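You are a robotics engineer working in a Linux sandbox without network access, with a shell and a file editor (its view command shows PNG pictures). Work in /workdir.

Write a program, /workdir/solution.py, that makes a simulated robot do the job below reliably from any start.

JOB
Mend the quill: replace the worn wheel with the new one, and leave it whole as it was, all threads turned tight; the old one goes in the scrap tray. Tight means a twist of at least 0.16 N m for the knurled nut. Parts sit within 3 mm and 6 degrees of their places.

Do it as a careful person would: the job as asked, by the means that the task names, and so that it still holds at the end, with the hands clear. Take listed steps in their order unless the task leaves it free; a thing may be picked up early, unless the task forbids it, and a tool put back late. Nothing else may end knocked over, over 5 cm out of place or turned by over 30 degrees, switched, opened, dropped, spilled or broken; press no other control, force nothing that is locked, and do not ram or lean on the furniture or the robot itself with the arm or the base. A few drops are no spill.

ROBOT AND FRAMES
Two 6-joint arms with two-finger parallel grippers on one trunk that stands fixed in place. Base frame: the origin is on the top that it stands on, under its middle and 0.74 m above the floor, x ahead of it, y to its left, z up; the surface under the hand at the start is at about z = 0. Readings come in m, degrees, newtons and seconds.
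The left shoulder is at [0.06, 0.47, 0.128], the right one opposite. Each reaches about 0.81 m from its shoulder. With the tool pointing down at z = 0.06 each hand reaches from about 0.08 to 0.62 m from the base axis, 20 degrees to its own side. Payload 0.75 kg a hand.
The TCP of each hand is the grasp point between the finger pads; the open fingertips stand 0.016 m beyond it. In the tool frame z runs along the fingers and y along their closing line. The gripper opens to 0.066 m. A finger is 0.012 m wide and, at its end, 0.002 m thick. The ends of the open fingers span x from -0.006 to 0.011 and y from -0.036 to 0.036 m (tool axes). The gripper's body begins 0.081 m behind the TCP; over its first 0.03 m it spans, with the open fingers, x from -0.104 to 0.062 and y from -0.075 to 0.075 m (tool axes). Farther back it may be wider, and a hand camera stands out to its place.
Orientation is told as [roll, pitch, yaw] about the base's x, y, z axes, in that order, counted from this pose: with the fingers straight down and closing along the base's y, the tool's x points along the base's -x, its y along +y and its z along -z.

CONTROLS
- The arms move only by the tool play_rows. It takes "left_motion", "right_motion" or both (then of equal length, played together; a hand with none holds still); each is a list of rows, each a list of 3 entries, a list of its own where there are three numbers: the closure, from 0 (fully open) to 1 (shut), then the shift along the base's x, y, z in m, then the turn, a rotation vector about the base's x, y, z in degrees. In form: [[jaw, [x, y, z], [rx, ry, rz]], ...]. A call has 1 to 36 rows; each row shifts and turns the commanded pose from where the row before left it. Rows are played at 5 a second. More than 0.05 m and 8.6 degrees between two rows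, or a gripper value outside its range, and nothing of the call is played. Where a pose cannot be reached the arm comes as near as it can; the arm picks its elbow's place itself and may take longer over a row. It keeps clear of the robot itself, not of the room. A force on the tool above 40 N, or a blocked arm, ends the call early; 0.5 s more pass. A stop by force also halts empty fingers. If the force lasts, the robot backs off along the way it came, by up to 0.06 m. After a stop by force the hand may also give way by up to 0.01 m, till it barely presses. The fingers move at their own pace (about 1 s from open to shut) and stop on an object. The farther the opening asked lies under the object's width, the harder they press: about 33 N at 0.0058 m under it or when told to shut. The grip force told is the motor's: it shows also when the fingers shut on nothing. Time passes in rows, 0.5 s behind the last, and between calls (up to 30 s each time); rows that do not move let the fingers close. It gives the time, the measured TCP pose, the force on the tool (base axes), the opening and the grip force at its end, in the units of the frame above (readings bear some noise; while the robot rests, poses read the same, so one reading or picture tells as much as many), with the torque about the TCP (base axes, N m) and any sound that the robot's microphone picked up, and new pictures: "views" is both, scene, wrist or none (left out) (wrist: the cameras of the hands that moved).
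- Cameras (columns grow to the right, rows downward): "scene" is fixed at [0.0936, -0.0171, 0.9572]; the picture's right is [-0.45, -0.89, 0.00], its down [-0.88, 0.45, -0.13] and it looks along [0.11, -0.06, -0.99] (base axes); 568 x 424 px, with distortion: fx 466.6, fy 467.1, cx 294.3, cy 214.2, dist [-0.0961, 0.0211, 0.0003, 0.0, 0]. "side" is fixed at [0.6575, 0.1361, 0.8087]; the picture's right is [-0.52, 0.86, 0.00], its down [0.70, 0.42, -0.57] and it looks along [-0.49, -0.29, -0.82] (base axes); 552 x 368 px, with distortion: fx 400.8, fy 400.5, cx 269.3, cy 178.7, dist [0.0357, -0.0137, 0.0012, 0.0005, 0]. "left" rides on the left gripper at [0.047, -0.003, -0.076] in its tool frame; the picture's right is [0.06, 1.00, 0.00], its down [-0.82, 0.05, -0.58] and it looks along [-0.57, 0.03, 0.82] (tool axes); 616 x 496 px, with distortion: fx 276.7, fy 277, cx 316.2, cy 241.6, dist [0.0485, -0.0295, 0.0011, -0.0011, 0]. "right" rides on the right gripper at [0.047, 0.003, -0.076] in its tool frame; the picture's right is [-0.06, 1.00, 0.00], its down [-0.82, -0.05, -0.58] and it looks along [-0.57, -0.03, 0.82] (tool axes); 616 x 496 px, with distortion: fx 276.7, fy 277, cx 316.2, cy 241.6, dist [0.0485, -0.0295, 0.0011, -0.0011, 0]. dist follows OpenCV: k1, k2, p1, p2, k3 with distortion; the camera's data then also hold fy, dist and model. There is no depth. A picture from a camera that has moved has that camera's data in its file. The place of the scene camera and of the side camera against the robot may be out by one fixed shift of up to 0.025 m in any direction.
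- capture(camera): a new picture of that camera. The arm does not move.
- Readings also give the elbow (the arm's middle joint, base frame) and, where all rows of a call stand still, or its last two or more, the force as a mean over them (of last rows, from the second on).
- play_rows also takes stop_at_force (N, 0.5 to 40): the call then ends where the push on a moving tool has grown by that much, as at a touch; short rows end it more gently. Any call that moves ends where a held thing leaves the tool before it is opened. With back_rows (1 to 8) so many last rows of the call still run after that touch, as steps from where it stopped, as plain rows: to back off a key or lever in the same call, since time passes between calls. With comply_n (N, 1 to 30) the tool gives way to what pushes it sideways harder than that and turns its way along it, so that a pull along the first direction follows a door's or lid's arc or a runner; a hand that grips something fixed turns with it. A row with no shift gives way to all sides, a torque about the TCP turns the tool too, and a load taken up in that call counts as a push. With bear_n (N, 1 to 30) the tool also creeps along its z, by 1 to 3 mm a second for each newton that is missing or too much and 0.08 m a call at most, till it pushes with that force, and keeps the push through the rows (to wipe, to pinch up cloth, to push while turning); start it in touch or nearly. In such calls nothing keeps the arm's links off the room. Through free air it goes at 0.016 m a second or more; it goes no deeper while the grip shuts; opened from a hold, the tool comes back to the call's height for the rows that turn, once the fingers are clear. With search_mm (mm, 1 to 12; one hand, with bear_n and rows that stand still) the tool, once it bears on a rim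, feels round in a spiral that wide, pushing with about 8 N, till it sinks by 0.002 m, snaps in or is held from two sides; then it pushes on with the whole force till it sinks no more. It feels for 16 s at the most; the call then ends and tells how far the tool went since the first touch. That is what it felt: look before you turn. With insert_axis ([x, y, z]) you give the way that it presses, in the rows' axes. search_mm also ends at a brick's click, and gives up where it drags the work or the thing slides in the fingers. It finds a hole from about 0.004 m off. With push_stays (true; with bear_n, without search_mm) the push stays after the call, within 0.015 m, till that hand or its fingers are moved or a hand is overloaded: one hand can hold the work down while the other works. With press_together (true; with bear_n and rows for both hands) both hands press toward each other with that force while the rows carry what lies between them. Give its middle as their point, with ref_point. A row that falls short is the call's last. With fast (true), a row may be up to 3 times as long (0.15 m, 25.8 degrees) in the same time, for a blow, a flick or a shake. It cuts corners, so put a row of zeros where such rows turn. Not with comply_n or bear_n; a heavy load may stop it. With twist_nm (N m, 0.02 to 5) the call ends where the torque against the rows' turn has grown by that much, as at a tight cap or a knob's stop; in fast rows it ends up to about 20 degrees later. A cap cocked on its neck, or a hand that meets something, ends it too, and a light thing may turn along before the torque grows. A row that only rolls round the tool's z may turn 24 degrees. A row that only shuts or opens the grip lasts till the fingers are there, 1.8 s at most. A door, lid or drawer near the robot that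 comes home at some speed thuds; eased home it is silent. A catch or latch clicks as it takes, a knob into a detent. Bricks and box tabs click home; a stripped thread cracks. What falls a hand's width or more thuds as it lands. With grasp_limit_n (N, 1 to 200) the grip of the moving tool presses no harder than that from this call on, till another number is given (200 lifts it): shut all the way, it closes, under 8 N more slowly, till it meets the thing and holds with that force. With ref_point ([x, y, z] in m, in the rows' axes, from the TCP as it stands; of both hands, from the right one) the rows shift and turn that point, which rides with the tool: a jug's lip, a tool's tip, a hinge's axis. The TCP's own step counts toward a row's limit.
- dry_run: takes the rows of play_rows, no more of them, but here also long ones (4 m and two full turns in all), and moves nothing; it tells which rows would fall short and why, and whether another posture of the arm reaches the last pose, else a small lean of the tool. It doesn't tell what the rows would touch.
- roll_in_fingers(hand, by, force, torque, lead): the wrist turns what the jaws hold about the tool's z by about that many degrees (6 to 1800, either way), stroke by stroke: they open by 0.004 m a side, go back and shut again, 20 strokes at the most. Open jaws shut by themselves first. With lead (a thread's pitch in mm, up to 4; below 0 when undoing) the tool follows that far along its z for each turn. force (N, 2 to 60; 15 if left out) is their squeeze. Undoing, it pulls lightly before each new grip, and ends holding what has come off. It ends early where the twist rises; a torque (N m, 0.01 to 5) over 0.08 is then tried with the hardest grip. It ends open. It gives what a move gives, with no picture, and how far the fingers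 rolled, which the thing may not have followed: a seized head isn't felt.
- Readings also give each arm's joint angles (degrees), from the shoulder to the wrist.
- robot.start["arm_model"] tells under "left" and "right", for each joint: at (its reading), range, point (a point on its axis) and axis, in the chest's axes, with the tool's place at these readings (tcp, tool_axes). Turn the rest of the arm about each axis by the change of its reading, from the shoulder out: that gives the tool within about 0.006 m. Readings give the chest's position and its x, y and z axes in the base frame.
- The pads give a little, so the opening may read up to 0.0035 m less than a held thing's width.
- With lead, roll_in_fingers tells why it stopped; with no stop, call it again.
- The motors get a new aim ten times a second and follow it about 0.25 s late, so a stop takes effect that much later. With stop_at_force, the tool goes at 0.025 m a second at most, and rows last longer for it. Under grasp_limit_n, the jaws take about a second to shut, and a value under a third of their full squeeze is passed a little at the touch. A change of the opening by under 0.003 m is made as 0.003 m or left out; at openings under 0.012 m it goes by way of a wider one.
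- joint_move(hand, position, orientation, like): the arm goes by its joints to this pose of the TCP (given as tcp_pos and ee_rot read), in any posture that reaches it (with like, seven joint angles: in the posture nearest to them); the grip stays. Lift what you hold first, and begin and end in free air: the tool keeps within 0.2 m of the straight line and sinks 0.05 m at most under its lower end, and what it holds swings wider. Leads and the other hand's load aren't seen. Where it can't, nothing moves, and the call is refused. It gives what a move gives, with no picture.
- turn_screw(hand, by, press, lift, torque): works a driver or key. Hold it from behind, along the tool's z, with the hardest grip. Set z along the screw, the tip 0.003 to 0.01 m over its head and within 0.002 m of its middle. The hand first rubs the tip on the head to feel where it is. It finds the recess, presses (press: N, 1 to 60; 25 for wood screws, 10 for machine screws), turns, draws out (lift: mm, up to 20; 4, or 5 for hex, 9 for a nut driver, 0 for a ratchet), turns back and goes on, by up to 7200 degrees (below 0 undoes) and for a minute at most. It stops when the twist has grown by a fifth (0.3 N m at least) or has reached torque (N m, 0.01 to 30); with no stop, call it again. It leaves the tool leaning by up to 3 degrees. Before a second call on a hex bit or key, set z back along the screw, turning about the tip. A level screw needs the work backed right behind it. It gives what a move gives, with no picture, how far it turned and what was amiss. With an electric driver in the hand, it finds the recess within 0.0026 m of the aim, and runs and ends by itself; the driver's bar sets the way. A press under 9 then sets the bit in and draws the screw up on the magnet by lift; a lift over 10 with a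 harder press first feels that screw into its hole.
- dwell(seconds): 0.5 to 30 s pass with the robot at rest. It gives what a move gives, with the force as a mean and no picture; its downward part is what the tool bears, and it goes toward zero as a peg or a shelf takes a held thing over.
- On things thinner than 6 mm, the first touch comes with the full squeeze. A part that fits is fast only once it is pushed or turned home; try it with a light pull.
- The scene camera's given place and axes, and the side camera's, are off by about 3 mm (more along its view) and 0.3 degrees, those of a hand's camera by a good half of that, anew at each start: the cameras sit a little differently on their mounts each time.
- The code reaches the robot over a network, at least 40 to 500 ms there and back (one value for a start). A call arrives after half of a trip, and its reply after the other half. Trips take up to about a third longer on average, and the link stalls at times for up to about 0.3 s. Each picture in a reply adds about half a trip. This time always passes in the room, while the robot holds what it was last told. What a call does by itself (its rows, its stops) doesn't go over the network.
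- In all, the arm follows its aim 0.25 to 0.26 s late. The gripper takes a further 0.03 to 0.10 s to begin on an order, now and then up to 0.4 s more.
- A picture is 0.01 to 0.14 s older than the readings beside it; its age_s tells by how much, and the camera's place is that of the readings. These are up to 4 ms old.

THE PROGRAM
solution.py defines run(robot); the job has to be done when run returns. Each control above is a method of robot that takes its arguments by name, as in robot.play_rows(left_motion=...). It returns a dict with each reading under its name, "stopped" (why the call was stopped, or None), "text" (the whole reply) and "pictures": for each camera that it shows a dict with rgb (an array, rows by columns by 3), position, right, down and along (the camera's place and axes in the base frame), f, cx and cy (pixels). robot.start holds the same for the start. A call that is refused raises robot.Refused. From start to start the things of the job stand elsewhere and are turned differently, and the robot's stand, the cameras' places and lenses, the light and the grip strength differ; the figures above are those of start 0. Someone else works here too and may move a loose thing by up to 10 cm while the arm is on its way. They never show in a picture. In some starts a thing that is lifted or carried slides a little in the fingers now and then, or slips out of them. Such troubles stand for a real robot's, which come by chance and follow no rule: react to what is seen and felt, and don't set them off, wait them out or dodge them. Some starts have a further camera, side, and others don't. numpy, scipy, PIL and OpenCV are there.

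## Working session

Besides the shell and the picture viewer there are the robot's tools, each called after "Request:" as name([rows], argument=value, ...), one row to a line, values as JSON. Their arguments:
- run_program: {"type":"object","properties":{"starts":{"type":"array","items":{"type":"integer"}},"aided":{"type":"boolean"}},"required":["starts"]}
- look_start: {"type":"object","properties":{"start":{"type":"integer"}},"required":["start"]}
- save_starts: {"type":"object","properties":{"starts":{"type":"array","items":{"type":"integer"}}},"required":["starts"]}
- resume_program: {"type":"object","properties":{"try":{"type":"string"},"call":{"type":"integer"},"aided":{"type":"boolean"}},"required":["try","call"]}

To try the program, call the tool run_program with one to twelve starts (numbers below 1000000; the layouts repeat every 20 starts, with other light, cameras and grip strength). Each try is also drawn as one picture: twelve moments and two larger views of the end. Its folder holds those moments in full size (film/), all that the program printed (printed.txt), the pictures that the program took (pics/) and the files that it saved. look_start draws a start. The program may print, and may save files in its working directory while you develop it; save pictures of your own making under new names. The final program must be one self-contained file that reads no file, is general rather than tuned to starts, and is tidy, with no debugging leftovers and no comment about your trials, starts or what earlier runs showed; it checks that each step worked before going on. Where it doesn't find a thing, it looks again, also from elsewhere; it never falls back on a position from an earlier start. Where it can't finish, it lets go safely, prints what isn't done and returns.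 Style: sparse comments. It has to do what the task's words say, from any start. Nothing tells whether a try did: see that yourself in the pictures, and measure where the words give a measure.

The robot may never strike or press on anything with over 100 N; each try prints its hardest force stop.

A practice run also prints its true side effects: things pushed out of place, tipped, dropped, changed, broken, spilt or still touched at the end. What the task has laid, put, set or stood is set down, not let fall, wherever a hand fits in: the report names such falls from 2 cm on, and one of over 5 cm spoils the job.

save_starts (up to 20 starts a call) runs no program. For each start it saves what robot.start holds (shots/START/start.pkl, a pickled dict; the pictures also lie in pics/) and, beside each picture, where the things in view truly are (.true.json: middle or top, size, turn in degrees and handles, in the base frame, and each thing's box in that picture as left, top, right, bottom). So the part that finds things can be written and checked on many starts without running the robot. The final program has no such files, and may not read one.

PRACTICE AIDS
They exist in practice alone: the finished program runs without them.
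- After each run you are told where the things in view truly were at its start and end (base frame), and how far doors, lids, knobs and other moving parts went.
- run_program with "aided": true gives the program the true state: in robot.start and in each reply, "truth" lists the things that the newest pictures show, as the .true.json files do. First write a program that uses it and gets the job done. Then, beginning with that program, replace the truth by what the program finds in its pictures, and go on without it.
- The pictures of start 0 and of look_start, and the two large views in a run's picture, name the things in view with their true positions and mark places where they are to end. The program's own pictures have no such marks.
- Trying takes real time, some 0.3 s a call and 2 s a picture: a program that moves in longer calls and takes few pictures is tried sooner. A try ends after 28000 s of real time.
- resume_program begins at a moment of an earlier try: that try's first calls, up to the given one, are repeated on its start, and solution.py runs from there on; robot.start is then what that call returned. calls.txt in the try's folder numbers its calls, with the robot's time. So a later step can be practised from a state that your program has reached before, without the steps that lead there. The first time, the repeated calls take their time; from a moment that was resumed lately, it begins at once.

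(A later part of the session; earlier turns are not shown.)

```bash
cd /workdir && cat dev/src/d_parts.py dev/src/e_arm.py
```

```text
# ---------------------------------------------------------------- the loose parts

class Part:
    """A round part. Its pose is at the middle of its top, with z along its axis.

    zones are rings (inner, outer, tints against the table's); walls are cylinders (radius, top, foot, is a hole)
    whose outline shows in the channel; bite is how far below its top the fingertips take it.
    """

    def __init__(self, name, radius, height, seat, bite, zones, channel, walls, marks=None):
        self.name, self.radius, self.height, self.seat, self.bite = name, radius, height, seat, bite
        self.zones, self.channel, self.walls, self.marks = zones, channel, walls, marks

    def edges(self, eye):
        """What shows of the part from a point in its own frame."""
        found = [] if self.marks is None else [self.marks]
        for radius, top, foot, hole in self.walls:
            for z, facing in ((top, hole), (foot, not hole)):
                if z is not None:
                    rim = circle(radius, z, self.channel, count=48, hole=hole)
                    keep = (rim.points[:, :2] @ eye[:2] > radius ** 2) == facing
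                    if hole:
                        other = foot if z == top else top
                        if other is not None:
                            through = eye + (rim.points - eye) * (other - eye[2]) / (z - eye[2])
                            keep &= norm(through[:, :2], axis=1) < radius - 0.0005
                    found.append(rim[keep])
        return sum(found[1:], found[0])

    def spot(self, view, centre, half, in_tray=False, count=1):
        """The likeliest places of the part by its colours as (score, xy), best first."""
        step, rim = 0.001, self.radius + 0.014
        cells = grid_about((0, 0), rim, step)
        grid = grid_about(centre, np.add(half, rim), step)
        tints, shown = view.plan(view.tints(), grid, TRAY_FLOOR * in_tray + self.height)
        radii = norm(cells, axis=2)
        used, drawn = (radii > self.radius + 0.004) & (radii < rim), np.tile(TRAY_TINTS * in_tray, (*radii.shape, 1))
        for inner, outer, tint in self.zones:
            ring = (radii >= inner) & (radii < outer)
            drawn[ring], used = tint, used | ring
        mask, agreement, spread = np.float32(used), 0, 0
        for k, gain in enumerate((1, 2, 4)):
            image = np.float32((tints[..., k] - tints[..., k].mean()) * gain)
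            template = np.float32((drawn[..., k] - drawn[used, k].mean()) * used * gain)
            total, squares = (cv2.matchTemplate(layer, mask, cv2.TM_CCORR) for layer in (image, image * image))
            agreement = agreement + 2 * cv2.matchTemplate(image, template, cv2.TM_CCORR)
            spread = spread + squares - total ** 2 / mask.sum() + (template ** 2).sum()
        score = agreement / spread * (cv2.matchTemplate(np.float32(shown), mask, cv2.TM_CCORR) > 0.8 * mask.sum())
        edge = len(cells) // 2
        return [(score[i, j], grid[i + edge, j + edge]) for i, j in peaks(score, count, 20)]

    def shows(self, view, top):
        """Whether the part's face has its colour where its top would be."""
        inner, outer, tint = self.zones[1]
        grid = grid_about(top[:2], outer, 0.001)
        radii = norm(grid - top[:2], axis=2)
        face = wood_and_red(view, grid, top[2])[0][(radii > inner) & (radii < outer)]
        return np.median(norm((face - tint) * [1, 3, 4], axis=1)) < 0.6

    def fit(self, view, pose, sigma, steps):
        """The part's exact pose near the best of these steps from a guess, and the share of its edges found."""
        edges = self.edges(apply(inv(pose), view.pose[:3, 3]))
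        poses = np.tile(pose, (len(steps), 1, 1))
        poses[:, :3, :3], poses[:, :3, 3] = spin(steps[:, 3:]) @ pose[:3, :3], pose[:3, 3] + steps[:, :3]
        pixels = view.project(edges.points @ poses[:, :3, :3].transpose(0, 2, 1) + poses[:, None, :3, 3])
        normals = edge_normals(view, edges, pose)[1]
        image = cv2.GaussianBlur(view.channel(self.channel), (0, 0), 1)
        before, after = (map_coordinates(image, (pixels + side * normals).T[::-1], order=1, mode="nearest") for side in (-1, 1))
        scores, fits = np.clip(before - after, -20, 20).sum(0), []
        while len(fits) < 4 and not (fits and fits[-1][1] > 0.75):
            best = scores.argmax()
            edges = self.edges(apply(inv(poses[best]), view.pose[:3, 3]))
            fits.append(fit_edges(view, edges, poses[best], sigma, [2.5, 2, 1.5])[:2])
            scores[np.abs(pixels - pixels[best]).max((1, 2)) < 4] = -np.inf
        return max(fits, key=lambda fit: fit[1])


BLOTTER = circle(0.0215, 0, "light") + circle(0.0223, 0, "light", hole=True) + circle(0.0109, 0, "light", 0.5, 24, True)
NEW = Part("new wheel", 0.028, 0.032, 0.076, 0.018,
           [(0, 0.009, (-1.2, 0.24, 0)), (0.012, 0.021, (0.75, 0.29, -0.19)), (0.024, 0.028, (0.5, 0.25, 0))],
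           "light", [], BLOTTER)
WORN = Part("worn wheel", 0.028, 0.032, 0.076, 0.018,
            [(0, 0.009, (-1.2, 0.34, -0.16)), (0.012, 0.021, (0.32, 0.23, -0.15)), (0.024, 0.028, (0.15, 0.3, -0.15))],
            "light", [], BLOTTER)
FLANGE = Part("flange", 0.02, 0.01, 0.108, 0.0062,
              [(0, 0.008, (-0.6, 0.12, -0.05)), (0.012, 0.019, (-0.74, 0.36, -0.17))],
              "dark", [(0.0203, -0.0005, -0.0095, False), (0.0105, -0.0005, -0.0095, True)])
NUT = Part("nut", 0.016, 0.015, 0.118, 0.0085,
           [(0, 0.005, (-1.3, 0.1, -0.05)), (0.008, 0.015, (-0.35, -0.47, 0))],
           "gold", [(0.0164, -0.0005, -0.0105, False), (0.0066, 0, None, True)])

PARTS = [NEW, WORN, FLANGE, NUT]
TRAY_HALF, TRAY_FLOOR, TRAY_RIM = np.array([0.075, 0.06]), 0.004, 0.026
TRAY_TINTS = np.array([-0.35, -0.12, 0.66])


def wood_and_red(view, grid, z):
    """The tints on the level z against the bench's, which cells show the bench, and which the scrap tray."""
    tints, shown = view.plan(cv2.GaussianBlur(view.tints(), (0, 0), 1), grid, z)
    tints = tints - view.wood()
    return tints, shown & (np.abs(tints) < [0.7, 0.17, 0.11]).all(2), shown & (tints[..., 2] > 0.33)


def find_tray(view, centre, half, pull=0.0):
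    """The tray's middle and the share of it that shows; whatever is neither wood nor red may hide it.

    pull draws the result toward the centre where the view leaves it open.
    """
    step = 0.002
    grid, cells = grid_about(centre, np.add(half, 0.1), step), grid_about((0, 0), 0.1, step)
    _, wood, red = wood_and_red(view, grid, TRAY_RIM * 0.6)
    wood = cv2.morphologyEx(np.float32(wood), cv2.MORPH_OPEN, np.ones((7, 7)))
    share, grid = -np.inf, grid[50:-50, 50:-50]
    for yaw in np.arange(0, 180, 4) * DEG:
        inside = (np.abs(cells @ spin(UP * yaw)[:2, :2]) < TRAY_HALF).all(2)
        share = np.maximum(share, cv2.matchTemplate(red - wood, np.float32(inside), cv2.TM_CCORR) / inside.sum())
    score = share - pull * norm(grid - centre, axis=2)
    return grid[score >= score.max() - 0.005].mean(0), share.max()

# ---------------------------------------------------------------- the arms

JOINTS = [0, 1, 3, 4, 5, 6]
SLACK = np.array([0.2, 1.0, 0.45, 0.12, 0.2, 0.2]) * DEG
JITTER = np.array([0.07, 0.15, 0.12, 0.06, 0.08, 0.08]) * DEG
OFFSET_SIGMA = np.r_[[3 * DEG] * 6, 0.015, 0.015, 0.004]
DRIFT_SIGMA = np.r_[[0.001] * 3, [0.15 * DEG] * 3]
NOISE_SIGMA = np.r_[[0.0002] * 3, [0.04 * DEG] * 3]
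FINGER = np.array([[0.0132, 0.0408, 0], [0.0102, 0.033, 0.0161], [-0.0002, 0.033, 0.0161], [-0.0049, 0.033, -0.0117]])
FULL_OPENING, TIP, WRIST, REACH = 0.066, 0.016, 0.2, 0.588


class Arm:
    """One arm. Poses are true ones: the readings corrected by what the hand camera has seen of the quill."""

    def __init__(self, robot, side):
        self.robot, self.side = robot, side
        model = robot.start["arm_model"][side]
        chest = np.array(robot.start["chest position"])
        self.axes = [np.divide(model["axis"][j], norm(model["axis"][j])) for j in JOINTS]
        self.pivots = np.array(model["point"])[JOINTS] + chest
        self.rest = np.array(model["at"])[JOINTS] * DEG
        self.limits = np.array(model["range"])[JOINTS] * DEG
        self.tool = frame(Rotation.from_matrix(np.transpose(model["tool_axes"])).as_matrix(), model["tcp"] + chest)
        self.offsets, self.sightings, self.drift = np.zeros(9), [], []
        self.lag, self.unspent, self.jaw, self.aimed = np.zeros(6), np.zeros(6), 0.0, -UP
        self.held, self.grasp, self.lean = None, None, 0.0
        self.note(robot.start)
        self.mount = inv(self.read) @ View(robot.start["pictures"][side]).pose

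    def note(self, reply):
        def value(name):
            return np.array(reply[f"{self.side}_{name}"], float)

        self.joints = value("joint angles")[JOINTS] * DEG
        self.read = frame(Rotation.from_euler("xyz", value("ee_rot"), degrees=True).as_matrix() @ DOWNWARD, value("tcp_pos"))
        self.opening, self.force, self.torque = float(value("opening")), value("force"), value("wrist_torque")
        self.reply = reply

    def chain(self, joints):
        """The tool's pose and Jacobian at these joint angles."""
        carried, axes, pivots = np.eye(4), [], []
        for axis, pivot, angle in zip(self.axes, self.pivots, joints - self.rest):
            axes.append(carried[:3, :3] @ axis)
            pivots.append(apply(carried, pivot))
            turn = cv2.Rodrigues(axis * angle)[0]
            carried = carried @ frame(turn, pivot - turn @ pivot)
        pose = carried @ self.tool
        return pose, np.c_[np.cross(axes, pose[:3, 3] - np.array(pivots)), axes].T

    def modelled(self, joints, read):
        pose = self.chain(joints + self.offsets[:6])[0] @ inv(self.chain(joints)[0]) @ read
        pose[:3, 3] += self.offsets[6:]
        return pose

    @staticmethod
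    def kinship(a, b):
        step = gap(a, b)
        return np.exp(-0.5 * (norm(step[:3]) / 0.07) ** 2 - 0.5 * (norm(step[3:]) / 0.8) ** 2)

    @property
    def pose(self):
        drift = sum((self.kinship(self.read, read) * share for read, share in self.drift), np.zeros(6))
        return nudged(self.modelled(self.joints, self.read), drift)

    def learn(self, seen, information):
        """Take in a sighting of the tool's true pose: fit the joints' offsets, and what is left as a local drift."""
        self.sightings.append((self.joints, self.read, seen, inv(information + np.eye(6)) + np.diag(NOISE_SIGMA ** 2)))
        reads = [sighting[1] for sighting in self.sightings]
        spread = np.kron([[self.kinship(a, b) for a in reads] for b in reads], np.diag(DRIFT_SIGMA ** 2))
        for k, sighting in enumerate(self.sightings):
            spread[6 * k:6 * k + 6, 6 * k:6 * k + 6] += sighting[3]
        weights, prior = inv(spread), np.diag(OFFSET_SIGMA ** -2)

        def misses():
            return np.concatenate([gap(self.modelled(joints, read), true) for joints, read, true, _ in self.sightings])

        for _ in range(3):
            slopes = np.vstack([np.c_[self.chain(s[0] + self.offsets[:6])[1], np.eye(6, 3)] for s in self.sightings])
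            self.offsets = self.offsets + np.linalg.solve(slopes.T @ weights @ slopes + prior,
                                                          slopes.T @ weights @ misses() - prior @ self.offsets)
        self.drift = list(zip(reads, (weights @ misses()).reshape(-1, 6) * DRIFT_SIGMA ** 2))

    def solve(self, target, joints):
        """Joint angles near the given ones for a true pose, and by how much they miss it."""
        goal = self.chain(self.joints + self.offsets[:6])[0]
        goal = nudged(goal, gap(self.pose, target))
        scale = np.r_[1, 1, 1, 0.2, 0.2, 0.2]
        for _ in range(25):
            pose, jacobian = self.chain(joints + self.offsets[:6])
            miss, jacobian = gap(pose, goal) * scale, jacobian * scale[:, None]
            if norm(miss) < 2e-5:
                break
            change = np.linalg.solve(jacobian.T @ jacobian + 1e-5 * np.eye(6), jacobian.T @ miss)
            joints = np.clip(joints + change / max(1, np.abs(change).max() / 0.3), *(self.limits + [4 * DEG, -4 * DEG]).T)
        return joints, norm(miss)

    def facing(self, xy):
        return bearing(xy[:2] - self.pivots[1, :2] - self.offsets[6:8])

    def span(self, pose):
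        """How far the wrist is from the shoulder."""
        return norm(pose[:3, 3] - WRIST * pose[:3, 2] - self.pivots[1] - self.offsets[6:])

    def posture(self, pose):
        """A pose as x, y, z, yaw and lean, the yaw within half a turn of the arm's own heading."""
        facing = self.facing(pose[:3, 3])
        yaw = facing + (bearing(pose[:3, 1]) - np.pi / 2 - facing + np.pi) % (2 * np.pi) - np.pi
        return np.r_[pose[:3, 3], yaw, np.arcsin(pose[:2, 2] @ heading(yaw))]

    def call(self, name, **arguments):
        self.note(getattr(self.robot, name)(**arguments))
        if self.held and self.opening < 2 * self.held.radius - 0.006:
            part, self.held = self.held, None
            raise Setback(f"the {part.name} slipped out of the fingers")
        return self.reply

    def send(self, steps, **options):
        """Play steps of the commanded pose, and keep track of the axis that the wrist rolls about."""
        for first in range(0, len(steps), 36):
            some = steps[first:first + 36]
            rows = [[self.jaw, step[:3].tolist(), (step[3:] / DEG).tolist()] for step in some]
            if self.call("play_rows", **{f"{self.side}_motion": rows}, **options)["stopped"]:
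                if "torque" not in self.reply["stopped"]:
                    self.lag, self.aimed = np.zeros(6), self.read[:3, 2]
                return False
            for step in some:
                self.aimed = spin(step[3:]) @ self.aimed
        return True

    def play(self, aims, rest=0, **options):
        """Lead the motors' aim through these joint angles."""
        poses = [self.chain(aim)[0] for aim in [self.joints + self.lag, *aims]]
        steps = []
        for step in map(gap, poses, poses[1:]):
            parts = int(max(norm(step[:3]) / 0.049, norm(step[3:]) / (8.4 * DEG))) + 1
            steps += [step / parts] * parts
        if not self.send(steps + [np.zeros(6)] * rest, **options):
            return False
        self.lag = np.clip(aims[-1] - self.joints, -SLACK, SLACK)
        self.unspent = aims[-1] - self.joints - self.lag
        return True

    def relax(self):
        self.play([self.joints])

    @property
    def twist(self):
        """The last joint's angle, counter-clockwise from above."""
        return self.joints[5] * np.sign(self.chain(self.joints)[1][5, 5])

    def roll_to(self, twist, pace=23 * DEG, rise=0.0, **options):
        """Turn the last joint alone."""
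        angle = twist - self.twist
        count = int(abs(angle) / pace) + 1
        return self.send([np.r_[UP * rise, -self.aimed * angle] / count] * count, **options)

    def move(self, *targets, pace=0.03, **options):
        """Go straight from pose to pose, with each joint's aim ahead by what its friction holds back."""
        joints, lag, aims = self.joints, self.lag, []
        for start, target in zip((self.pose, *targets), targets):
            step = gap(start, target)
            count = int(max(norm(step[:3]) / pace, norm(step[3:]) / (8 * DEG))) + 1
            for share in np.arange(1, count + 1) / count:
                after = self.solve(nudged(start, step * share), joints)[0]
                urge = np.minimum(np.abs(after - joints) * count / (0.3 * DEG), 1)
                joints, lag = after, lag + (np.sign(after - joints) * SLACK - lag) * urge
                aims.append(joints + lag)
        far = np.abs(joints - self.joints).max() > 5 * DEG
        arrived = self.play(aims, **options)
        if arrived and far:
            self.lag = lag
        return arrived

    def lower(self, target, step=0.003, stay=False):
        """Go down to a pose in short steps, or until something bears the tool; gives what is left of the way.

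        The push that has built up by then is taken back, unless it is to stay.
        """
        left, strain, refused = self.pose[2, 3] - target[2, 3], np.zeros(6), 0.0
        for _ in range(int(left / step) + 8):
            if left < 0.0007 or refused > max(0.006, 1.5 * step):
                break
            wanted = min(step, left)
            if not self.move(raised(target, left - wanted), pace=0.003):
                return self.pose[2, 3] - target[2, 3]
            sunk = left - (self.pose[2, 3] - target[2, 3])
            left -= sunk
            refused, strain = (refused + wanted - sunk, strain + self.unspent) if sunk < wanted / 3 else (0.0, self.unspent)
            if self.force[2] > 16:
                refused = np.inf
        if refused:
            self.lag = self.lag + strain
            if not stay:
                self.relax()
        return left

    def settle(self, target, across=0.0005, along=0.001, tilt=0.4 * DEG, tries=8):
        """Work the tool onto a nearby pose, each time with the few joints that bring it nearest."""
        allowed = np.r_[across, across, along, tilt, tilt, 3 * tilt]
        for _ in range(tries):
            miss = gap(self.pose, target) / allowed
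            if max(norm(miss[:2]), abs(miss[2]), norm(miss[3:5]), abs(miss[5])) < 1:
                return True
            jacobian = self.chain(self.joints + self.offsets[:6])[1] / allowed[:, None]
            options = []
            for used in map(np.array, itertools.product((False, True), repeat=6)):
                if used.any():
                    change, some = np.zeros(6), jacobian[:, used]
                    change[used] = np.linalg.solve(some.T @ some + np.eye(used.sum()) / (2 * DEG) ** 2, some.T @ miss)
                    options.append((norm(miss - jacobian @ change) ** 2 + ((some * JITTER[used]) ** 2).sum() * 0.5, change))
            change = min(options, key=lambda option: option[0])[1]
            self.play([self.joints + change + np.sign(change) * SLACK], rest=1)
        return False

    def grip(self, width, **options):
        self.jaw = float(np.clip(1 - width / FULL_OPENING, 0, 1))
        self.call("play_rows", **{f"{self.side}_motion": [[self.jaw, [0, 0, 0], [0, 0, 0]]] * 2}, **options)
        return self.opening

    def look(self):
        """A picture from the hand camera at its true place."""
        reply = self.call("play_rows", **{f"{self.side}_motion": [[self.jaw, [0, 0, 0], [0, 0, 0]]]}, views="wrist")
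        view = View(reply["pictures"][self.side])
        view.pose = self.pose @ self.mount
        return view

    def find_fingers(self, view):
        """Correct the camera's place on the hand by the outline of the open fingers."""
        edges = polyline(FINGER[::-1] * [1, -1, 1], 8, "dark") + polyline(FINGER, 8, "dark")
        tool = view.pose @ inv(self.mount)
        found, share, _ = fit_edges(view, edges, tool, np.r_[[0.003] * 3, 0, 0, 0], [14, 8, 4, 2, 2])
        if share > 0.75:
            self.mount = inv(found) @ view.pose
            view.pose = tool @ self.mount
        return share > 0.75
```

```bash
cd /workdir && cat dev/src/f_bench.py dev/src/g_job.py
```

```text
# ---------------------------------------------------------------- finding things and getting about

BENCH_MIDDLE, BENCH_HALF = np.array([0.32, 0.0]), np.array([0.26, 0.5])
CRUISE = 0.18
# The hand as nested prisms in its own frame: least x, greatest x, half width, and the z where each ends.
HAND = np.array([[-0.008, 0.014, 0.041, 0.016], [-0.02, 0.025, 0.055, -0.012], [-0.025, 0.03, 0.075, -0.045],
                 [-0.104, 0.062, 0.075, -0.075], [-0.135, 0.07, 0.075, -0.111]])
LOAD = np.array([[-0.03, 0.03, 0.036, 0.034]])


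def ring(xy, radius, z):
    return circle(radius, z, "", count=24).points + np.r_[xy[:2], 0]


class Bench:
    """What is known of the bench, and the ways to look it over and move about it."""

    def __init__(self, robot):
        self.robot = robot
        self.arms = [Arm(robot, "left"), Arm(robot, "right")]
        self.quill, self.axis, self.tray, self.worker = None, BENCH_MIDDLE, None, None
        self.stack, self.places = [WORN, FLANGE, NUT], {}
        self.fixtures, self.spots = ring((0, 0), 0.05, 0.5), np.zeros((0, 2))

    def obstacles(self, but=None):
        points = [self.fixtures] + [ring(top, part.radius, top[2]) for part, top in self.places.items() if part is not but]
        points += [ring(self.axis, part.radius, part.seat + part.height) for part in self.stack if part is not but]
        if self.tray is not None and but is not WORN:
            points.append(ring(self.tray, norm(TRAY_HALF), TRAY_RIM))
        return np.vstack(points)

    @staticmethod
    def room(pose, obstacles, loaded=False):
        """The least distance between the hand and the obstacles."""
        x, y, z = apply(inv(pose), obstacles).T[:, :, None]
        least, greatest, half, end = np.vstack([HAND, LOAD] if loaded else [HAND]).T
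        beyond = np.stack([np.maximum(least - x, x - greatest), np.abs(y) - half, z - end])
        return (norm(np.maximum(beyond, 0), axis=0) + np.minimum(beyond.max(0), 0)).min()

    def stance(self, arm, xy, z, part, lean=None):
        """The least lean that reaches a place, and the yaw with most room there; None if there is none."""
        obstacles, facing = self.obstacles(but=part), arm.facing(xy)
        for lean in np.arange(0, 36, 5) * DEG if lean is None else [lean]:
            options = [(min(self.room(hand_pose(xy, z, yaw, lean), obstacles), 0.03) - 0.004 * abs(yaw - facing), yaw)
                       for yaw in facing + np.arange(-120, 121, 10) * DEG
                       if arm.span(hand_pose(xy, CRUISE, yaw, lean)) < REACH]
            if options and max(options)[0] > 0.004:
                return max(options)[1], lean
        return None

    def travel(self, arm, target, part=None):
        """Bring the hand to a pose, over whatever is in the way."""
        start, end, obstacles = arm.posture(arm.pose), arm.posture(target), self.obstacles(but=part)
        count = int(max(norm((end - start)[:2]) / 0.025, abs(end - start)[3] / (16 * DEG))) + 1
        way = [hand_pose(point[:2], *point[2:]) for point in np.linspace(start, end, count + 1)]
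        heights = []
        for pose in way:
            while pose[2, 3] < CRUISE and self.room(pose, obstacles, bool(arm.held)) < 0.03:
                pose = raised(pose, min(0.01, CRUISE - pose[2, 3]))
            heights.append(pose[2, 3])
        heights = np.minimum(np.maximum.accumulate(heights), np.maximum.accumulate(heights[::-1])[::-1])
        way = [raised(pose, z - pose[2, 3]) for pose, z in zip(way, heights)]
        if norm((end - start)[:2]) < 0.02 and abs(end - start)[3] < 20 * DEG:
            way = []
        elif heights[0] > start[2] + 0.01:
            arm.move(way[0])
        if not arm.move(*way[1:-1], *way[-1:] * bool(heights[-1] > end[2] + 0.005), target, pace=0.04):
            raise Setback(f"the {arm.side} arm met something on its way")

    def park(self, arm):
        home = hand_pose(arm.pivots[1, :2] * [1, 1.05] + [0.33, 0], 0.25, 0)
        if norm(gap(arm.pose, home)[:3]) > 0.04:
            self.travel(arm, home)

    def views(self):
        """Pictures of the bench, from one place after another."""
        for arm in self.arms:
            self.park(arm)
        yield View(self.robot.capture(camera="scene")["pictures"]["scene"])
        for arm in self.arms:
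            for turn, distance in ((20, 0.25), (50, 0.25), (80, 0.25), (65, 0.42), (40, 0.42)):
                yaw = -np.sign(arm.pivots[1, 1]) * turn * DEG
                self.travel(arm, hand_pose(arm.pivots[1, :2] + distance * heading(yaw), 0.26, yaw))
                yield arm.look()
            self.park(arm)

    def survey(self):
        """Find the quill, and chart what stands tall and where the bench is bare."""
        for view in self.views():
            (score, self.axis, yaw), = find_plate(view, BENCH_MIDDLE, BENCH_HALF * 0.75, np.arange(0, 360, 6) * DEG)
            if score > 0.95:
                break
        else:
            raise Trouble("the quill was not found")
        self.quill = frame(spin(UP * yaw), [*self.axis, 0])
        self.worker = min(self.arms, key=lambda arm: norm(self.axis - arm.pivots[1, :2]))
        step = 0.005
        grid = grid_about(BENCH_MIDDLE, BENCH_HALF + 0.1, step)
        tints, wood, _ = wood_and_red(view, grid, 0)
        solid = cv2.morphologyEx(np.uint8(~wood), cv2.MORPH_CLOSE, np.ones((3, 3)))
        solid = cv2.morphologyEx(solid, cv2.MORPH_OPEN, cv2.getStructuringElement(cv2.MORPH_ELLIPSE, (17, 17)))
        # Large pale things are the leaflet, which slopes back from its foot, and the wall.
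        pale = (solid > 0) & (cv2.dilate(cv2.blur(tints[..., 0], (13, 13)), np.ones((13, 13))) > 0.25)
        slope = np.dstack([grid, np.minimum(1.5 * step * cv2.distanceTransform(solid, cv2.DIST_L2, 5), 0.27)])
        solids = [(norm(PLATE_HALF), 0, 0.013), *BODY, (0.016, 0, STUD_TOP)]
        self.fixtures = np.vstack([self.fixtures, slope[::3, ::3][pale[::3, ::3]],
                                   *(ring(self.axis, radius, top) for radius, _, top in solids)])
        self.spots = grid[::2, ::2][step * cv2.distanceTransform(np.uint8(wood), cv2.DIST_L2, 5)[::2, ::2] > 0.055]
        self.notice(view, NEW, BENCH_MIDDLE, BENCH_HALF) or self.locate(NEW)
        self.notice_tray(view, BENCH_MIDDLE, BENCH_HALF) or self.locate_tray()

    def notice(self, view, part, centre, half):
        """Note where a loose part lies, if the view shows it."""
        for score, xy in part.spot(view, centre[:2], half, count=3):
            rivals = [other.spot(view, xy, 0.004)[0][0] for other in PARTS if other is not part]
            if score > max(0.58, *rivals) and norm(xy - self.axis) > 0.045:
                self.places[part] = np.r_[xy, part.height]
                return True
        return False

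    def notice_tray(self, view, centre, half):
        xy, share = find_tray(view, centre, half)
        if share > 0.25:
            self.tray = xy
        return share > 0.25

    def locate(self, part):
        if not any(self.notice(view, part, BENCH_MIDDLE, BENCH_HALF) for view in self.views()):
            raise Trouble(f"the {part.name} was not found")

    def locate_tray(self):
        if not any(self.notice_tray(view, BENCH_MIDDLE, BENCH_HALF) for view in self.views()):
            raise Trouble("the scrap tray was not found")

    def sight(self, arm, rough=False):
        """Look at the quill, and correct the arm's idea of its own pose by it."""
        view, pose, seen = arm.look(), arm.pose, self.quill
        if rough:
            arm.find_fingers(view)
            (_, xy, yaw), = find_plate(view, self.axis, 0.07, bearing(seen[:3, 0]) + np.arange(-9, 10, 3) * DEG, (0.94, 1, 1.06))
            seen = frame(spin(UP * yaw), [*xy, 0])
        solids = BODY + [(part.radius + 0.001, part.seat, part.seat + part.height) for part in self.stack]
        edges = PLATE[~behind(view.pose[:3, 3], apply(seen, PLATE.points), seen, solids)]
        if rough:
            seen = fit_edges(view, edges, seen, np.r_[[0.02] * 3, [0.1] * 3], [6, 4, 3])[0]
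        if NUT in self.stack:
            edges += circle(0.0051, STUD_TOP, "light", count=24)
        reaches, sigma = ([10, 6, 4, 3, 2, 2], 0.01) if len(arm.sightings) < 3 else ([4, 3, 2, 2], 0.004)
        seen, share, information = fit_edges(view, edges, seen, np.repeat([sigma, 4 * sigma], 3), reaches,
                                             pivot=(seen @ inv(self.quill) @ pose)[:3, 3])
        if share > 0.7:
            arm.learn(self.quill @ inv(seen) @ pose, information)
            view.pose = arm.pose @ arm.mount
        return view, share > 0.7

    def calibrate(self, arm, lean=0.0):
        """Sight the quill from several sides, ending over it."""
        if arm.sightings:
            return
        arm.grip(FULL_OPENING)
        facing = arm.facing(self.axis)
        for back, aside, z, turn in ((0.05, 0, 0.24, 0), (0.06, 0.07, 0.21, -35), (0.06, -0.07, 0.21, 35), (0.1, 0, 0.19, 0),
                                     (0.03, 0, 0.2, 0), (0, 0, 0.17, 0)):
            xy = self.axis - (back + 0.15 * lean) * heading(facing) + aside * heading(facing + np.pi / 2)
            while arm.span(hand_pose(xy, z, facing + turn * DEG, lean)) > REACH + 0.005:
                xy = xy - 0.01 * heading(facing)
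            self.travel(arm, hand_pose(xy, z, facing + turn * DEG, lean))
            self.sight(arm, rough=not arm.sightings)
        if len(arm.sightings) < 3:
            raise Trouble(f"the {arm.side} hand's camera could not make out the quill")


# ---------------------------------------------------------------- handling the parts

def nominal_grasp(part, lean):
    """The part's pose in the tool's frame when it is taken as planned."""
    hand = hand_pose((0, 0), 0, 0, lean)
    hand[:3, 3] = -UP * part.bite / 2 - hand[:3, 2] * (TIP - part.bite / 2)
    return inv(hand)


def holding(grasp, top, yaw):
    """The tool's pose that has the grasped part upright with its top at this point."""
    axis = grasp[:3, 2]
    side = np.array([0, 1, 0]) - axis * axis[1]
    side /= norm(side)
    part = frame(np.c_[np.cross(side, axis), side, axis], grasp[:3, 3])
    return frame(spin(UP * yaw), top) @ inv(part)


def offsets_grid(*ranges):
    return np.stack(np.meshgrid(*ranges), -1).reshape(-1, len(ranges))


class Handling(Bench):
    """Picking parts up and setting them down."""

    def engage(self, arm):
        """Clear the way for an arm and have it ready; gives its yaw and lean at the quill."""
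        self.park(next(other for other in self.arms if other is not arm))
        facing = arm.facing(self.axis)
        lean = 0.0
        while arm is not self.worker and arm.span(hand_pose(self.axis, CRUISE, facing, lean)) > REACH - 0.01 and lean < 0.6:
            lean += 5 * DEG
        self.calibrate(arm, lean)
        return facing, lean

    @staticmethod
    def close_on(arm, part):
        arm.relax()
        if abs(arm.grip(0) - 2 * part.radius + 0.001) > 0.003:
            raise Setback(f"the fingers missed the {part.name}")

    @staticmethod
    def come_round(arm, part, pose):
        """Bring the open fingers down round a part from just above it."""
        arm.settle(raised(pose, part.bite + 0.008), 0.0012, 0.004, DEG, tries=4)
        if arm.lower(raised(pose, 0.002), 0.005) > 0.003:
            raise Setback(f"the fingers met something above the {part.name}")

    @staticmethod
    def hold(arm, part, top, lean):
        """Note that the part is held; the fingers have squared it up in their closing direction."""
        x, _, z = apply(inv(arm.pose), top)
        arm.held, arm.lean = part, lean
        arm.grasp = frame(nominal_grasp(part, arm.posture(arm.pose)[4])[:3, :3], [x, 0, z])

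    def take(self, arm, part, top, yaw, lean):
        pose = holding(nominal_grasp(part, lean), top, yaw)
        self.come_round(arm, part, pose)
        arm.settle(pose, 0.001, 0.0015, 0.7 * DEG, tries=4)
        self.close_on(arm, part)
        self.hold(arm, part, top, lean)

    @staticmethod
    def examine(arm):
        """Measure how the part sits in the fingers."""
        view = arm.look()
        view.pose = arm.mount
        steps = offsets_grid(np.arange(-20, 21) * 0.0005, [0], np.arange(-8, 13) * 0.001, [0], np.arange(-3, 4) * 6 * DEG, [0])
        grasp, share = arm.held.fit(view, arm.grasp, np.r_[0.002, 0.0007, 0.002, 0.3 * DEG, 2 * DEG, 0], steps)
        if share > 0.55:
            arm.grasp = grasp
        view.pose = arm.pose @ arm.mount
        return view

    @staticmethod
    def lift(arm, height):
        if not arm.move(raised(arm.pose, height), pace=0.015):
            raise Setback(f"the {arm.side} hand was held back")

    def release(self, arm, part):
        arm.held = None
        arm.grip(min(2 * part.radius + 0.012, FULL_OPENING))
        self.lift(arm, part.bite + 0.02)

    @staticmethod
    def measure(view, part, top):
        """The exact top of a part that is seen about there."""
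        ray = (top - view.pose[:3, 3]) / (top - view.pose[:3, 3])[2]
        steps = offsets_grid(*[np.arange(-8, 9) * 0.0008] * 2, np.arange(-3, 7) * 0.002)
        steps = np.c_[steps[:, :2], np.zeros((len(steps), 4))] + np.outer(steps[:, 2], np.r_[ray, 0, 0, 0])
        pose, share = part.fit(view, frame(place=top), np.r_[0.002, 0.002, 0.002, 0, 0, 0], steps)
        if share < 0.55:
            raise Setback(f"the {part.name} could not be made out")
        return pose[:3, 3]

    def pick(self, arm, part, yaw, lean):
        """Pick a loose part up; False if it lies elsewhere than was thought."""
        grasp, top = nominal_grasp(part, lean), self.places[part]
        arm.grip(min(2 * part.radius + 0.022, FULL_OPENING))
        self.travel(arm, raised(holding(grasp, top, yaw), 0.07), part)
        if not self.notice(arm.look(), part, top, 0.14):
            del self.places[part]
            return False
        if norm((self.places[part] - top)[:2]) > 0.02:
            return False
        top = self.places[part]
        self.travel(arm, raised(holding(grasp, top, yaw), part.bite + 0.016), part)
        self.take(arm, part, self.measure(arm.look(), part, top), yaw, lean)
        del self.places[part]
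        self.lift(arm, 0.04)
        return True

    def put(self, arm, xy, floor, yaw):
        """Set the held part down from just above the place."""
        part, top = arm.held, np.r_[xy, floor + arm.held.height]
        pose = holding(arm.grasp, top, yaw)
        if arm.lower(raised(pose, 0.008), 0.009) > 0.012 or arm.lower(raised(pose, -0.012)) > 0.021:
            self.lift(arm, 0.03)
            raise Setback(f"something is in the way of the {part.name}")
        self.release(arm, part)
        self.places[part] = top

    def free_spot(self, arm, taker):
        """A bare place near the quill with room for the hand, in easy reach of the arm that is to take the part."""
        spots, others = self.spots, self.obstacles()
        gaps = norm(spots[:, None] - others[:, :2], axis=2).min(1)
        out = norm(spots - taker.pivots[1, :2], axis=1)
        cost = norm(spots - self.axis, axis=1) + 3 * np.maximum(0.08 - gaps, 0) + 2 * np.maximum(np.abs(out - 0.37) - 0.08, 0)
        for k in np.argsort(cost):
            if gaps[k] > 0.05 and arm.span(hand_pose(spots[k], CRUISE, arm.facing(spots[k]), arm.lean)) < REACH:
                stance = self.stance(arm, spots[k], arm.held.height, None, arm.lean)
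                if stance:
                    return spots[k], stance[0]
        raise Trouble(f"there is no room to put the {arm.held.name} down")

    def put_aside(self, arm, taker):
        part = arm.held
        for _ in range(4):
            xy, yaw = self.free_spot(arm, taker)
            self.travel(arm, holding(arm.grasp, np.r_[xy, part.height + 0.045], yaw))
            view = self.examine(arm)
            for other in list(self.places):
                self.notice(view, other, xy, 0.08)
            if norm(self.obstacles()[:, :2] - xy, axis=1).min() > 0.04:
                return self.put(arm, xy, 0, yaw)
        raise Setback(f"no free place was found for the {part.name}")

    def fetch(self, part, taker, upright=True):
        """Get a loose part into this arm's hand; what lies too far for it is first brought nearer."""
        for _ in range(8):
            if part not in self.places:
                self.locate(part)
            xy = self.places[part][:2]
            for arm in sorted(self.arms, key=lambda arm: arm is not taker):
                stance = self.stance(arm, xy, part.height, part)
                if stance:
                    break
            else:
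                raise Trouble(f"the {part.name} lies where no hand gets at it")
            self.engage(arm)
            if self.pick(arm, part, *stance):
                if arm is taker and not (upright and arm.lean):
                    return
                self.put_aside(arm, taker)
        raise Setback(f"the {part.name} could not be picked up")


# ---------------------------------------------------------------- the job

WHOLE = [NEW, FLANGE, NUT]
SWEEP, PITCH, THREAD = 160 * DEG, 0.00175, 0.0108
NUT_CLEAR, TIGHT_READING, SEATED = 0.044, 0.28, 0.0028
SHIFTS = [np.zeros(2)] * 2 + [size * heading(k * 2.4) for k, size in enumerate(np.linspace(0.001, 0.0025, 8))]


class Job(Handling):
    def __init__(self, robot):
        super().__init__(robot)
        self.scrapped, self.tight, self.jammed = False, False, False

    def seat(self, part, lift=0.0):
        return np.r_[self.axis, part.seat + part.height + lift]

    def inspect(self, part):
        """Look whether a part is the topmost on the spindle; gives how far above its seat it stands, or None."""
        arm = self.worker
        self.travel(arm, hand_pose(self.axis, CRUISE, *self.engage(arm)))
        if arm.opening < min(2 * part.radius + 0.01, FULL_OPENING - 0.002):
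            arm.grip(min(2 * part.radius + 0.014, FULL_OPENING))
        view = self.sight(arm)[0]
        steps = offsets_grid([0], [0], np.arange(-0.002, STUD_TOP + 0.003 - part.seat, 0.0005), [0], [0], [0])
        pose, share = part.fit(view, frame(place=self.seat(part)), np.r_[0.0003, 0.0003, 0.002, 0, 0, 0], steps)
        self.stack = [other for other in self.stack if other is not part]
        if share < 0.4 or not part.shows(view, pose[:3, 3]):
            return None
        self.stack.append(part)
        self.places.pop(part, None)
        return pose[2, 3] - self.seat(part)[2]

    def round_nut(self):
        """Bring the worker's fingers round the nut; gives its height above its seat, or None if it is gone."""
        arm = self.worker
        lift = self.inspect(NUT)
        if lift is not None:
            lift = np.clip(lift, 0, THREAD)
            self.come_round(arm, NUT, holding(nominal_grasp(NUT, 0), self.seat(NUT, lift), arm.facing(self.axis)))
        return lift

    def grip_nut(self, lift, twist):
        arm = self.worker
        arm.relax()
        arm.grip(NUT_CLEAR)
        if not arm.roll_to(twist):
            raise Setback("the fingers met something beside the nut")
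        arm.settle(holding(nominal_grasp(NUT, 0), self.seat(NUT, lift), arm.posture(arm.pose)[3]), 0.001, 0.0015, 0.7 * DEG, 6)
        self.close_on(arm, NUT)

    def wrench(self, step, count):
        """Turn the gripped nut in small steps, giving the twist that the wrist feels, while the fingers stay round it."""
        arm = self.worker
        start, felt = arm.pose, []
        for _ in range(count):
            arm.roll_to(arm.twist + step)
            felt.append(-arm.torque[2] * np.sign(step))
            yield felt
            if norm(gap(start, arm.pose)[:2]) > 0.003:
                return

    def loosen(self, lift):
        for _ in range(6):
            self.grip_nut(lift, -SWEEP)
            if any(len(felt) > 5 and max(felt[-3:]) < 0.16 for felt in self.wrench(8 * DEG, 14)):
                return
        raise Trouble("the nut does not come loose")

    def unscrew(self):
        arm = self.worker
        lift = self.round_nut()
        if lift is None:
            return
        self.loosen(lift)
        for _ in range(14):
            self.hold(arm, NUT, self.seat(NUT, min(lift, THREAD)), 0.0)
            rise = (SWEEP - arm.twist) / (2 * np.pi) * PITCH
            arm.roll_to(SWEEP, rise=rise)
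            lift += rise
            if lift > THREAD + 0.0005 and self.draw_off(arm, 0.008):
                return
            arm.held = None
            self.grip_nut(min(lift, THREAD), -SWEEP)
        raise Setback("the nut does not come off")

    def draw_off(self, arm, pull):
        """Slide the held part up off the spindle; False, and no longer held, if it stays when the aim is pull above it."""
        part, start = arm.held, arm.pose
        way = STUD_TOP + 0.014 - (start @ arm.grasp)[2, 3] + part.height
        risen, refused, strain = 0.0, 0.0, np.zeros(6)
        while risen < way - 0.004:
            wanted = 0.005 if risen < 0.003 or refused else 0.01
            moved = arm.move(raised(start, risen + wanted), pace=0.005)
            rise = arm.pose[2, 3] - start[2, 3] - risen
            risen += rise
            refused, strain = (refused + wanted - rise, strain + arm.unspent) if rise < wanted / 3 else (0.0, np.zeros(6))
            if not moved or refused > pull:
                arm.held, arm.lag = None, arm.lag + strain * moved
                arm.relax()
                return False
        self.stack.remove(part)
        return True

    def strip(self, arm, part):
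        """Take the flange or a wheel off the spindle."""
        lift = self.inspect(part)
        if lift is None:
            return
        yaw, lean = self.engage(arm)
        top = self.seat(part, lift * (lift > SEATED))
        pose = holding(nominal_grasp(part, lean), top, yaw)
        if arm is not self.worker:
            arm.grip(FULL_OPENING)
            self.travel(arm, raised(pose, CRUISE - pose[2, 3]))
        arm.move(raised(pose, part.bite + 0.018), pace=0.012)
        if arm is not self.worker or lift > SEATED:
            top = self.measure(arm.look(), part, top)
        self.take(arm, part, top, yaw, lean)
        if not self.draw_off(arm, 0.024):
            raise Setback(f"the {part.name} does not come off")

    def tray_arm(self):
        return min(self.arms, key=lambda arm: norm(self.tray - arm.pivots[1, :2]))

    def remove(self, part):
        if part is NUT:
            self.unscrew()
        else:
            self.strip(self.tray_arm() if part is WORN else self.worker, part)
        self.jammed = False
        if part is not WORN and self.worker.held:
            self.put_aside(self.worker, self.worker)

    def scrap(self, part):
        arm = next((arm for arm in self.arms if arm.held), self.tray_arm())
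        if not arm.held:
            self.scrapped = self.in_tray(next(self.views()), part)
            if self.scrapped:
                return
            self.fetch(part, arm, upright=False)
        for _ in range(4):
            stance = self.stance(arm, self.tray, part.height, part, arm.lean)
            if not stance:
                break
            short = self.tray - (0.02 + 0.07 * arm.lean) * heading(stance[0])
            self.travel(arm, holding(arm.grasp, np.r_[short, 0.1], stance[0]), part)
            xy, share = find_tray(self.examine(arm), self.tray, 0.12, pull=1.0)
            if share > 0.15 and norm(xy - self.tray) < 0.015:
                self.travel(arm, holding(arm.grasp, np.r_[xy, 0.08], stance[0]), part)
                self.put(arm, xy, TRAY_FLOOR, stance[0])
                self.lift(arm, 0.05)
                self.scrapped = self.in_tray(arm.look(), part)
                if self.scrapped:
                    return
                break
            self.locate_tray()
        raise Setback(f"the {part.name} did not get into the tray")

    def in_tray(self, view, part):
        (score, xy), = part.spot(view, self.tray, 0.07, in_tray=True)
        _, wood, red = wood_and_red(view, grid_about(xy, 0.045, 0.002), TRAY_FLOOR)
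        return score > 0.55 and red.sum() > max(wood.sum(), 0.1 * red.size)

    def slide_on(self, part, entry, end):
        """Lower the held part over the spindle: its foot finds the edge at the height entry and goes down to end."""
        arm = self.worker
        yaw, through = arm.facing(self.axis), max(entry - 0.006, end - 0.004)

        def pose(foot, shift=(0, 0)):
            return holding(arm.grasp, np.r_[self.axis + shift, foot + part.height], yaw)

        self.travel(arm, pose(STUD_TOP + 0.02))
        for shift in SHIFTS:
            self.examine(arm)
            arm.settle(pose(STUD_TOP + 0.011, shift), 0.001, 0.004)
            if arm.lower(pose(entry + 0.006, shift), 0.005) < 0.003:
                arm.settle(pose(entry + 0.004, shift), 0.0004, 0.002, 0.4 * DEG)
                foot = through + arm.lower(pose(through, shift), 0.002)
                if end < through and foot < entry - 0.003:
                    foot = end - 0.006 + arm.lower(pose(end - 0.006, shift), 0.004)
                if foot < (entry + end) / 2 and foot < end + 0.006:
                    return
            arm.move(raised(arm.pose, pose(STUD_TOP + 0.012)[2, 3] - arm.pose[2, 3]), pace=0.006)
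        raise Setback(f"the {part.name} does not go on")

    def fit_on(self, part):
        self.fetch(part, self.worker)
        self.slide_on(part, *((STUD_TOP, NUT.seat + THREAD) if part is NUT else (SHOULDER_TOP, part.seat)))
        self.release(self.worker, part)
        self.stack.append(part)
        if part is not NUT:
            self.check(part)

    def check(self, part):
        lift = self.inspect(part)
        self.jammed = lift is not None and part is not NUT and lift > SEATED

    def screw_down(self, part):
        arm = self.worker
        lift, met = self.round_nut(), False
        if lift is None:
            return
        for _ in range(14):
            self.grip_nut(lift, SWEEP)
            if met and any(len(felt) > 2 and np.mean(felt[-3:]) > TIGHT_READING for felt in self.wrench(-3 * DEG, 14)):
                break
            if lift > THREAD - 0.0025:
                arm.lower(raised(arm.pose, -0.006), stay=True)
            before = arm.twist
            met = not arm.roll_to(-SWEEP, 9 * DEG, rise=-(before + SWEEP) / (2 * np.pi) * PITCH, twist_nm=0.15)
            lift = max(lift - (SWEEP - arm.twist) / (2 * np.pi) * PITCH, 0)
        else:
            raise Setback("the nut does not get tight")
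        arm.relax()
        self.release(arm, part)
        lift = self.inspect(part)
        self.tight, self.jammed = lift is not None and lift < SEATED, lift is not None and lift >= SEATED

    def next_step(self):
        """What is to be done next, and to which part."""
        if self.jammed or self.stack != WHOLE[:len(self.stack)]:
            return self.remove, self.stack[-1]
        if not self.scrapped:
            return self.scrap, WORN
        if self.stack != WHOLE:
            return self.fit_on, WHOLE[len(self.stack)]
        return self.screw_down, NUT

    def clear_hands(self):
        for arm in self.arms:
            if arm.held:
                self.put_aside(arm, self.tray_arm() if arm.held is WORN else self.worker)
            elif arm.pose[2, 3] < CRUISE - 0.015:
                arm.grip(FULL_OPENING)
                self.lift(arm, min(0.06, CRUISE - arm.pose[2, 3]))

    def recover(self, part):
        """After a setback: free the hands, and see whether the part is on the spindle."""
        self.places.pop(part, None)
        self.clear_hands()
        if part not in self.places:
            self.check(part)

    def work(self):
        if self.worker is None:
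            self.survey()
        doubtful = None
        for _ in range(40):
            step, part = (self.recover, doubtful) if doubtful else self.next_step()
            try:
                step(part)
                doubtful = None
            except (Setback, self.robot.Refused) as setback:
                print(f"Trying again: {setback}")
                doubtful = part
            if self.tight:
                return
        raise Trouble("too many setbacks")

    def left_undone(self):
        tasks = [(WORN not in self.stack, "taking the worn wheel off"), (self.scrapped, "putting it in the scrap tray")]
        tasks += [(self.stack[:k + 1] == WHOLE[:k + 1], f"fitting the {part.name}") for k, part in enumerate(WHOLE)]
        return [task for done, task in tasks + [(self.tight, "tightening the nut")] if not done]

    def withdraw(self):
        """Set down what is still held, if need be where the hand is, and take the hands away."""
        for _ in range(2):
            try:
                self.clear_hands()
                for arm in self.arms:
                    self.park(arm)
                return
            except (Trouble, Setback, self.robot.Refused):
                for arm in self.arms:
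                    if arm.held:
                        part, arm.held = arm.held, None
                        arm.lower(raised(arm.pose, -arm.pose[2, 3]), 0.006)
                        arm.grip(min(2 * part.radius + 0.012, FULL_OPENING))


def run(robot):
    job = Job(robot)
    try:
        job.work()
    except (Trouble, Setback, robot.Refused) as trouble:
        print(f"Stopped: {trouble}")
    job.withdraw()
    undone = job.left_undone()
    print("Not done: " + ", ".join(undone) if undone else "The quill is mended and the worn wheel is in the scrap tray.")
```

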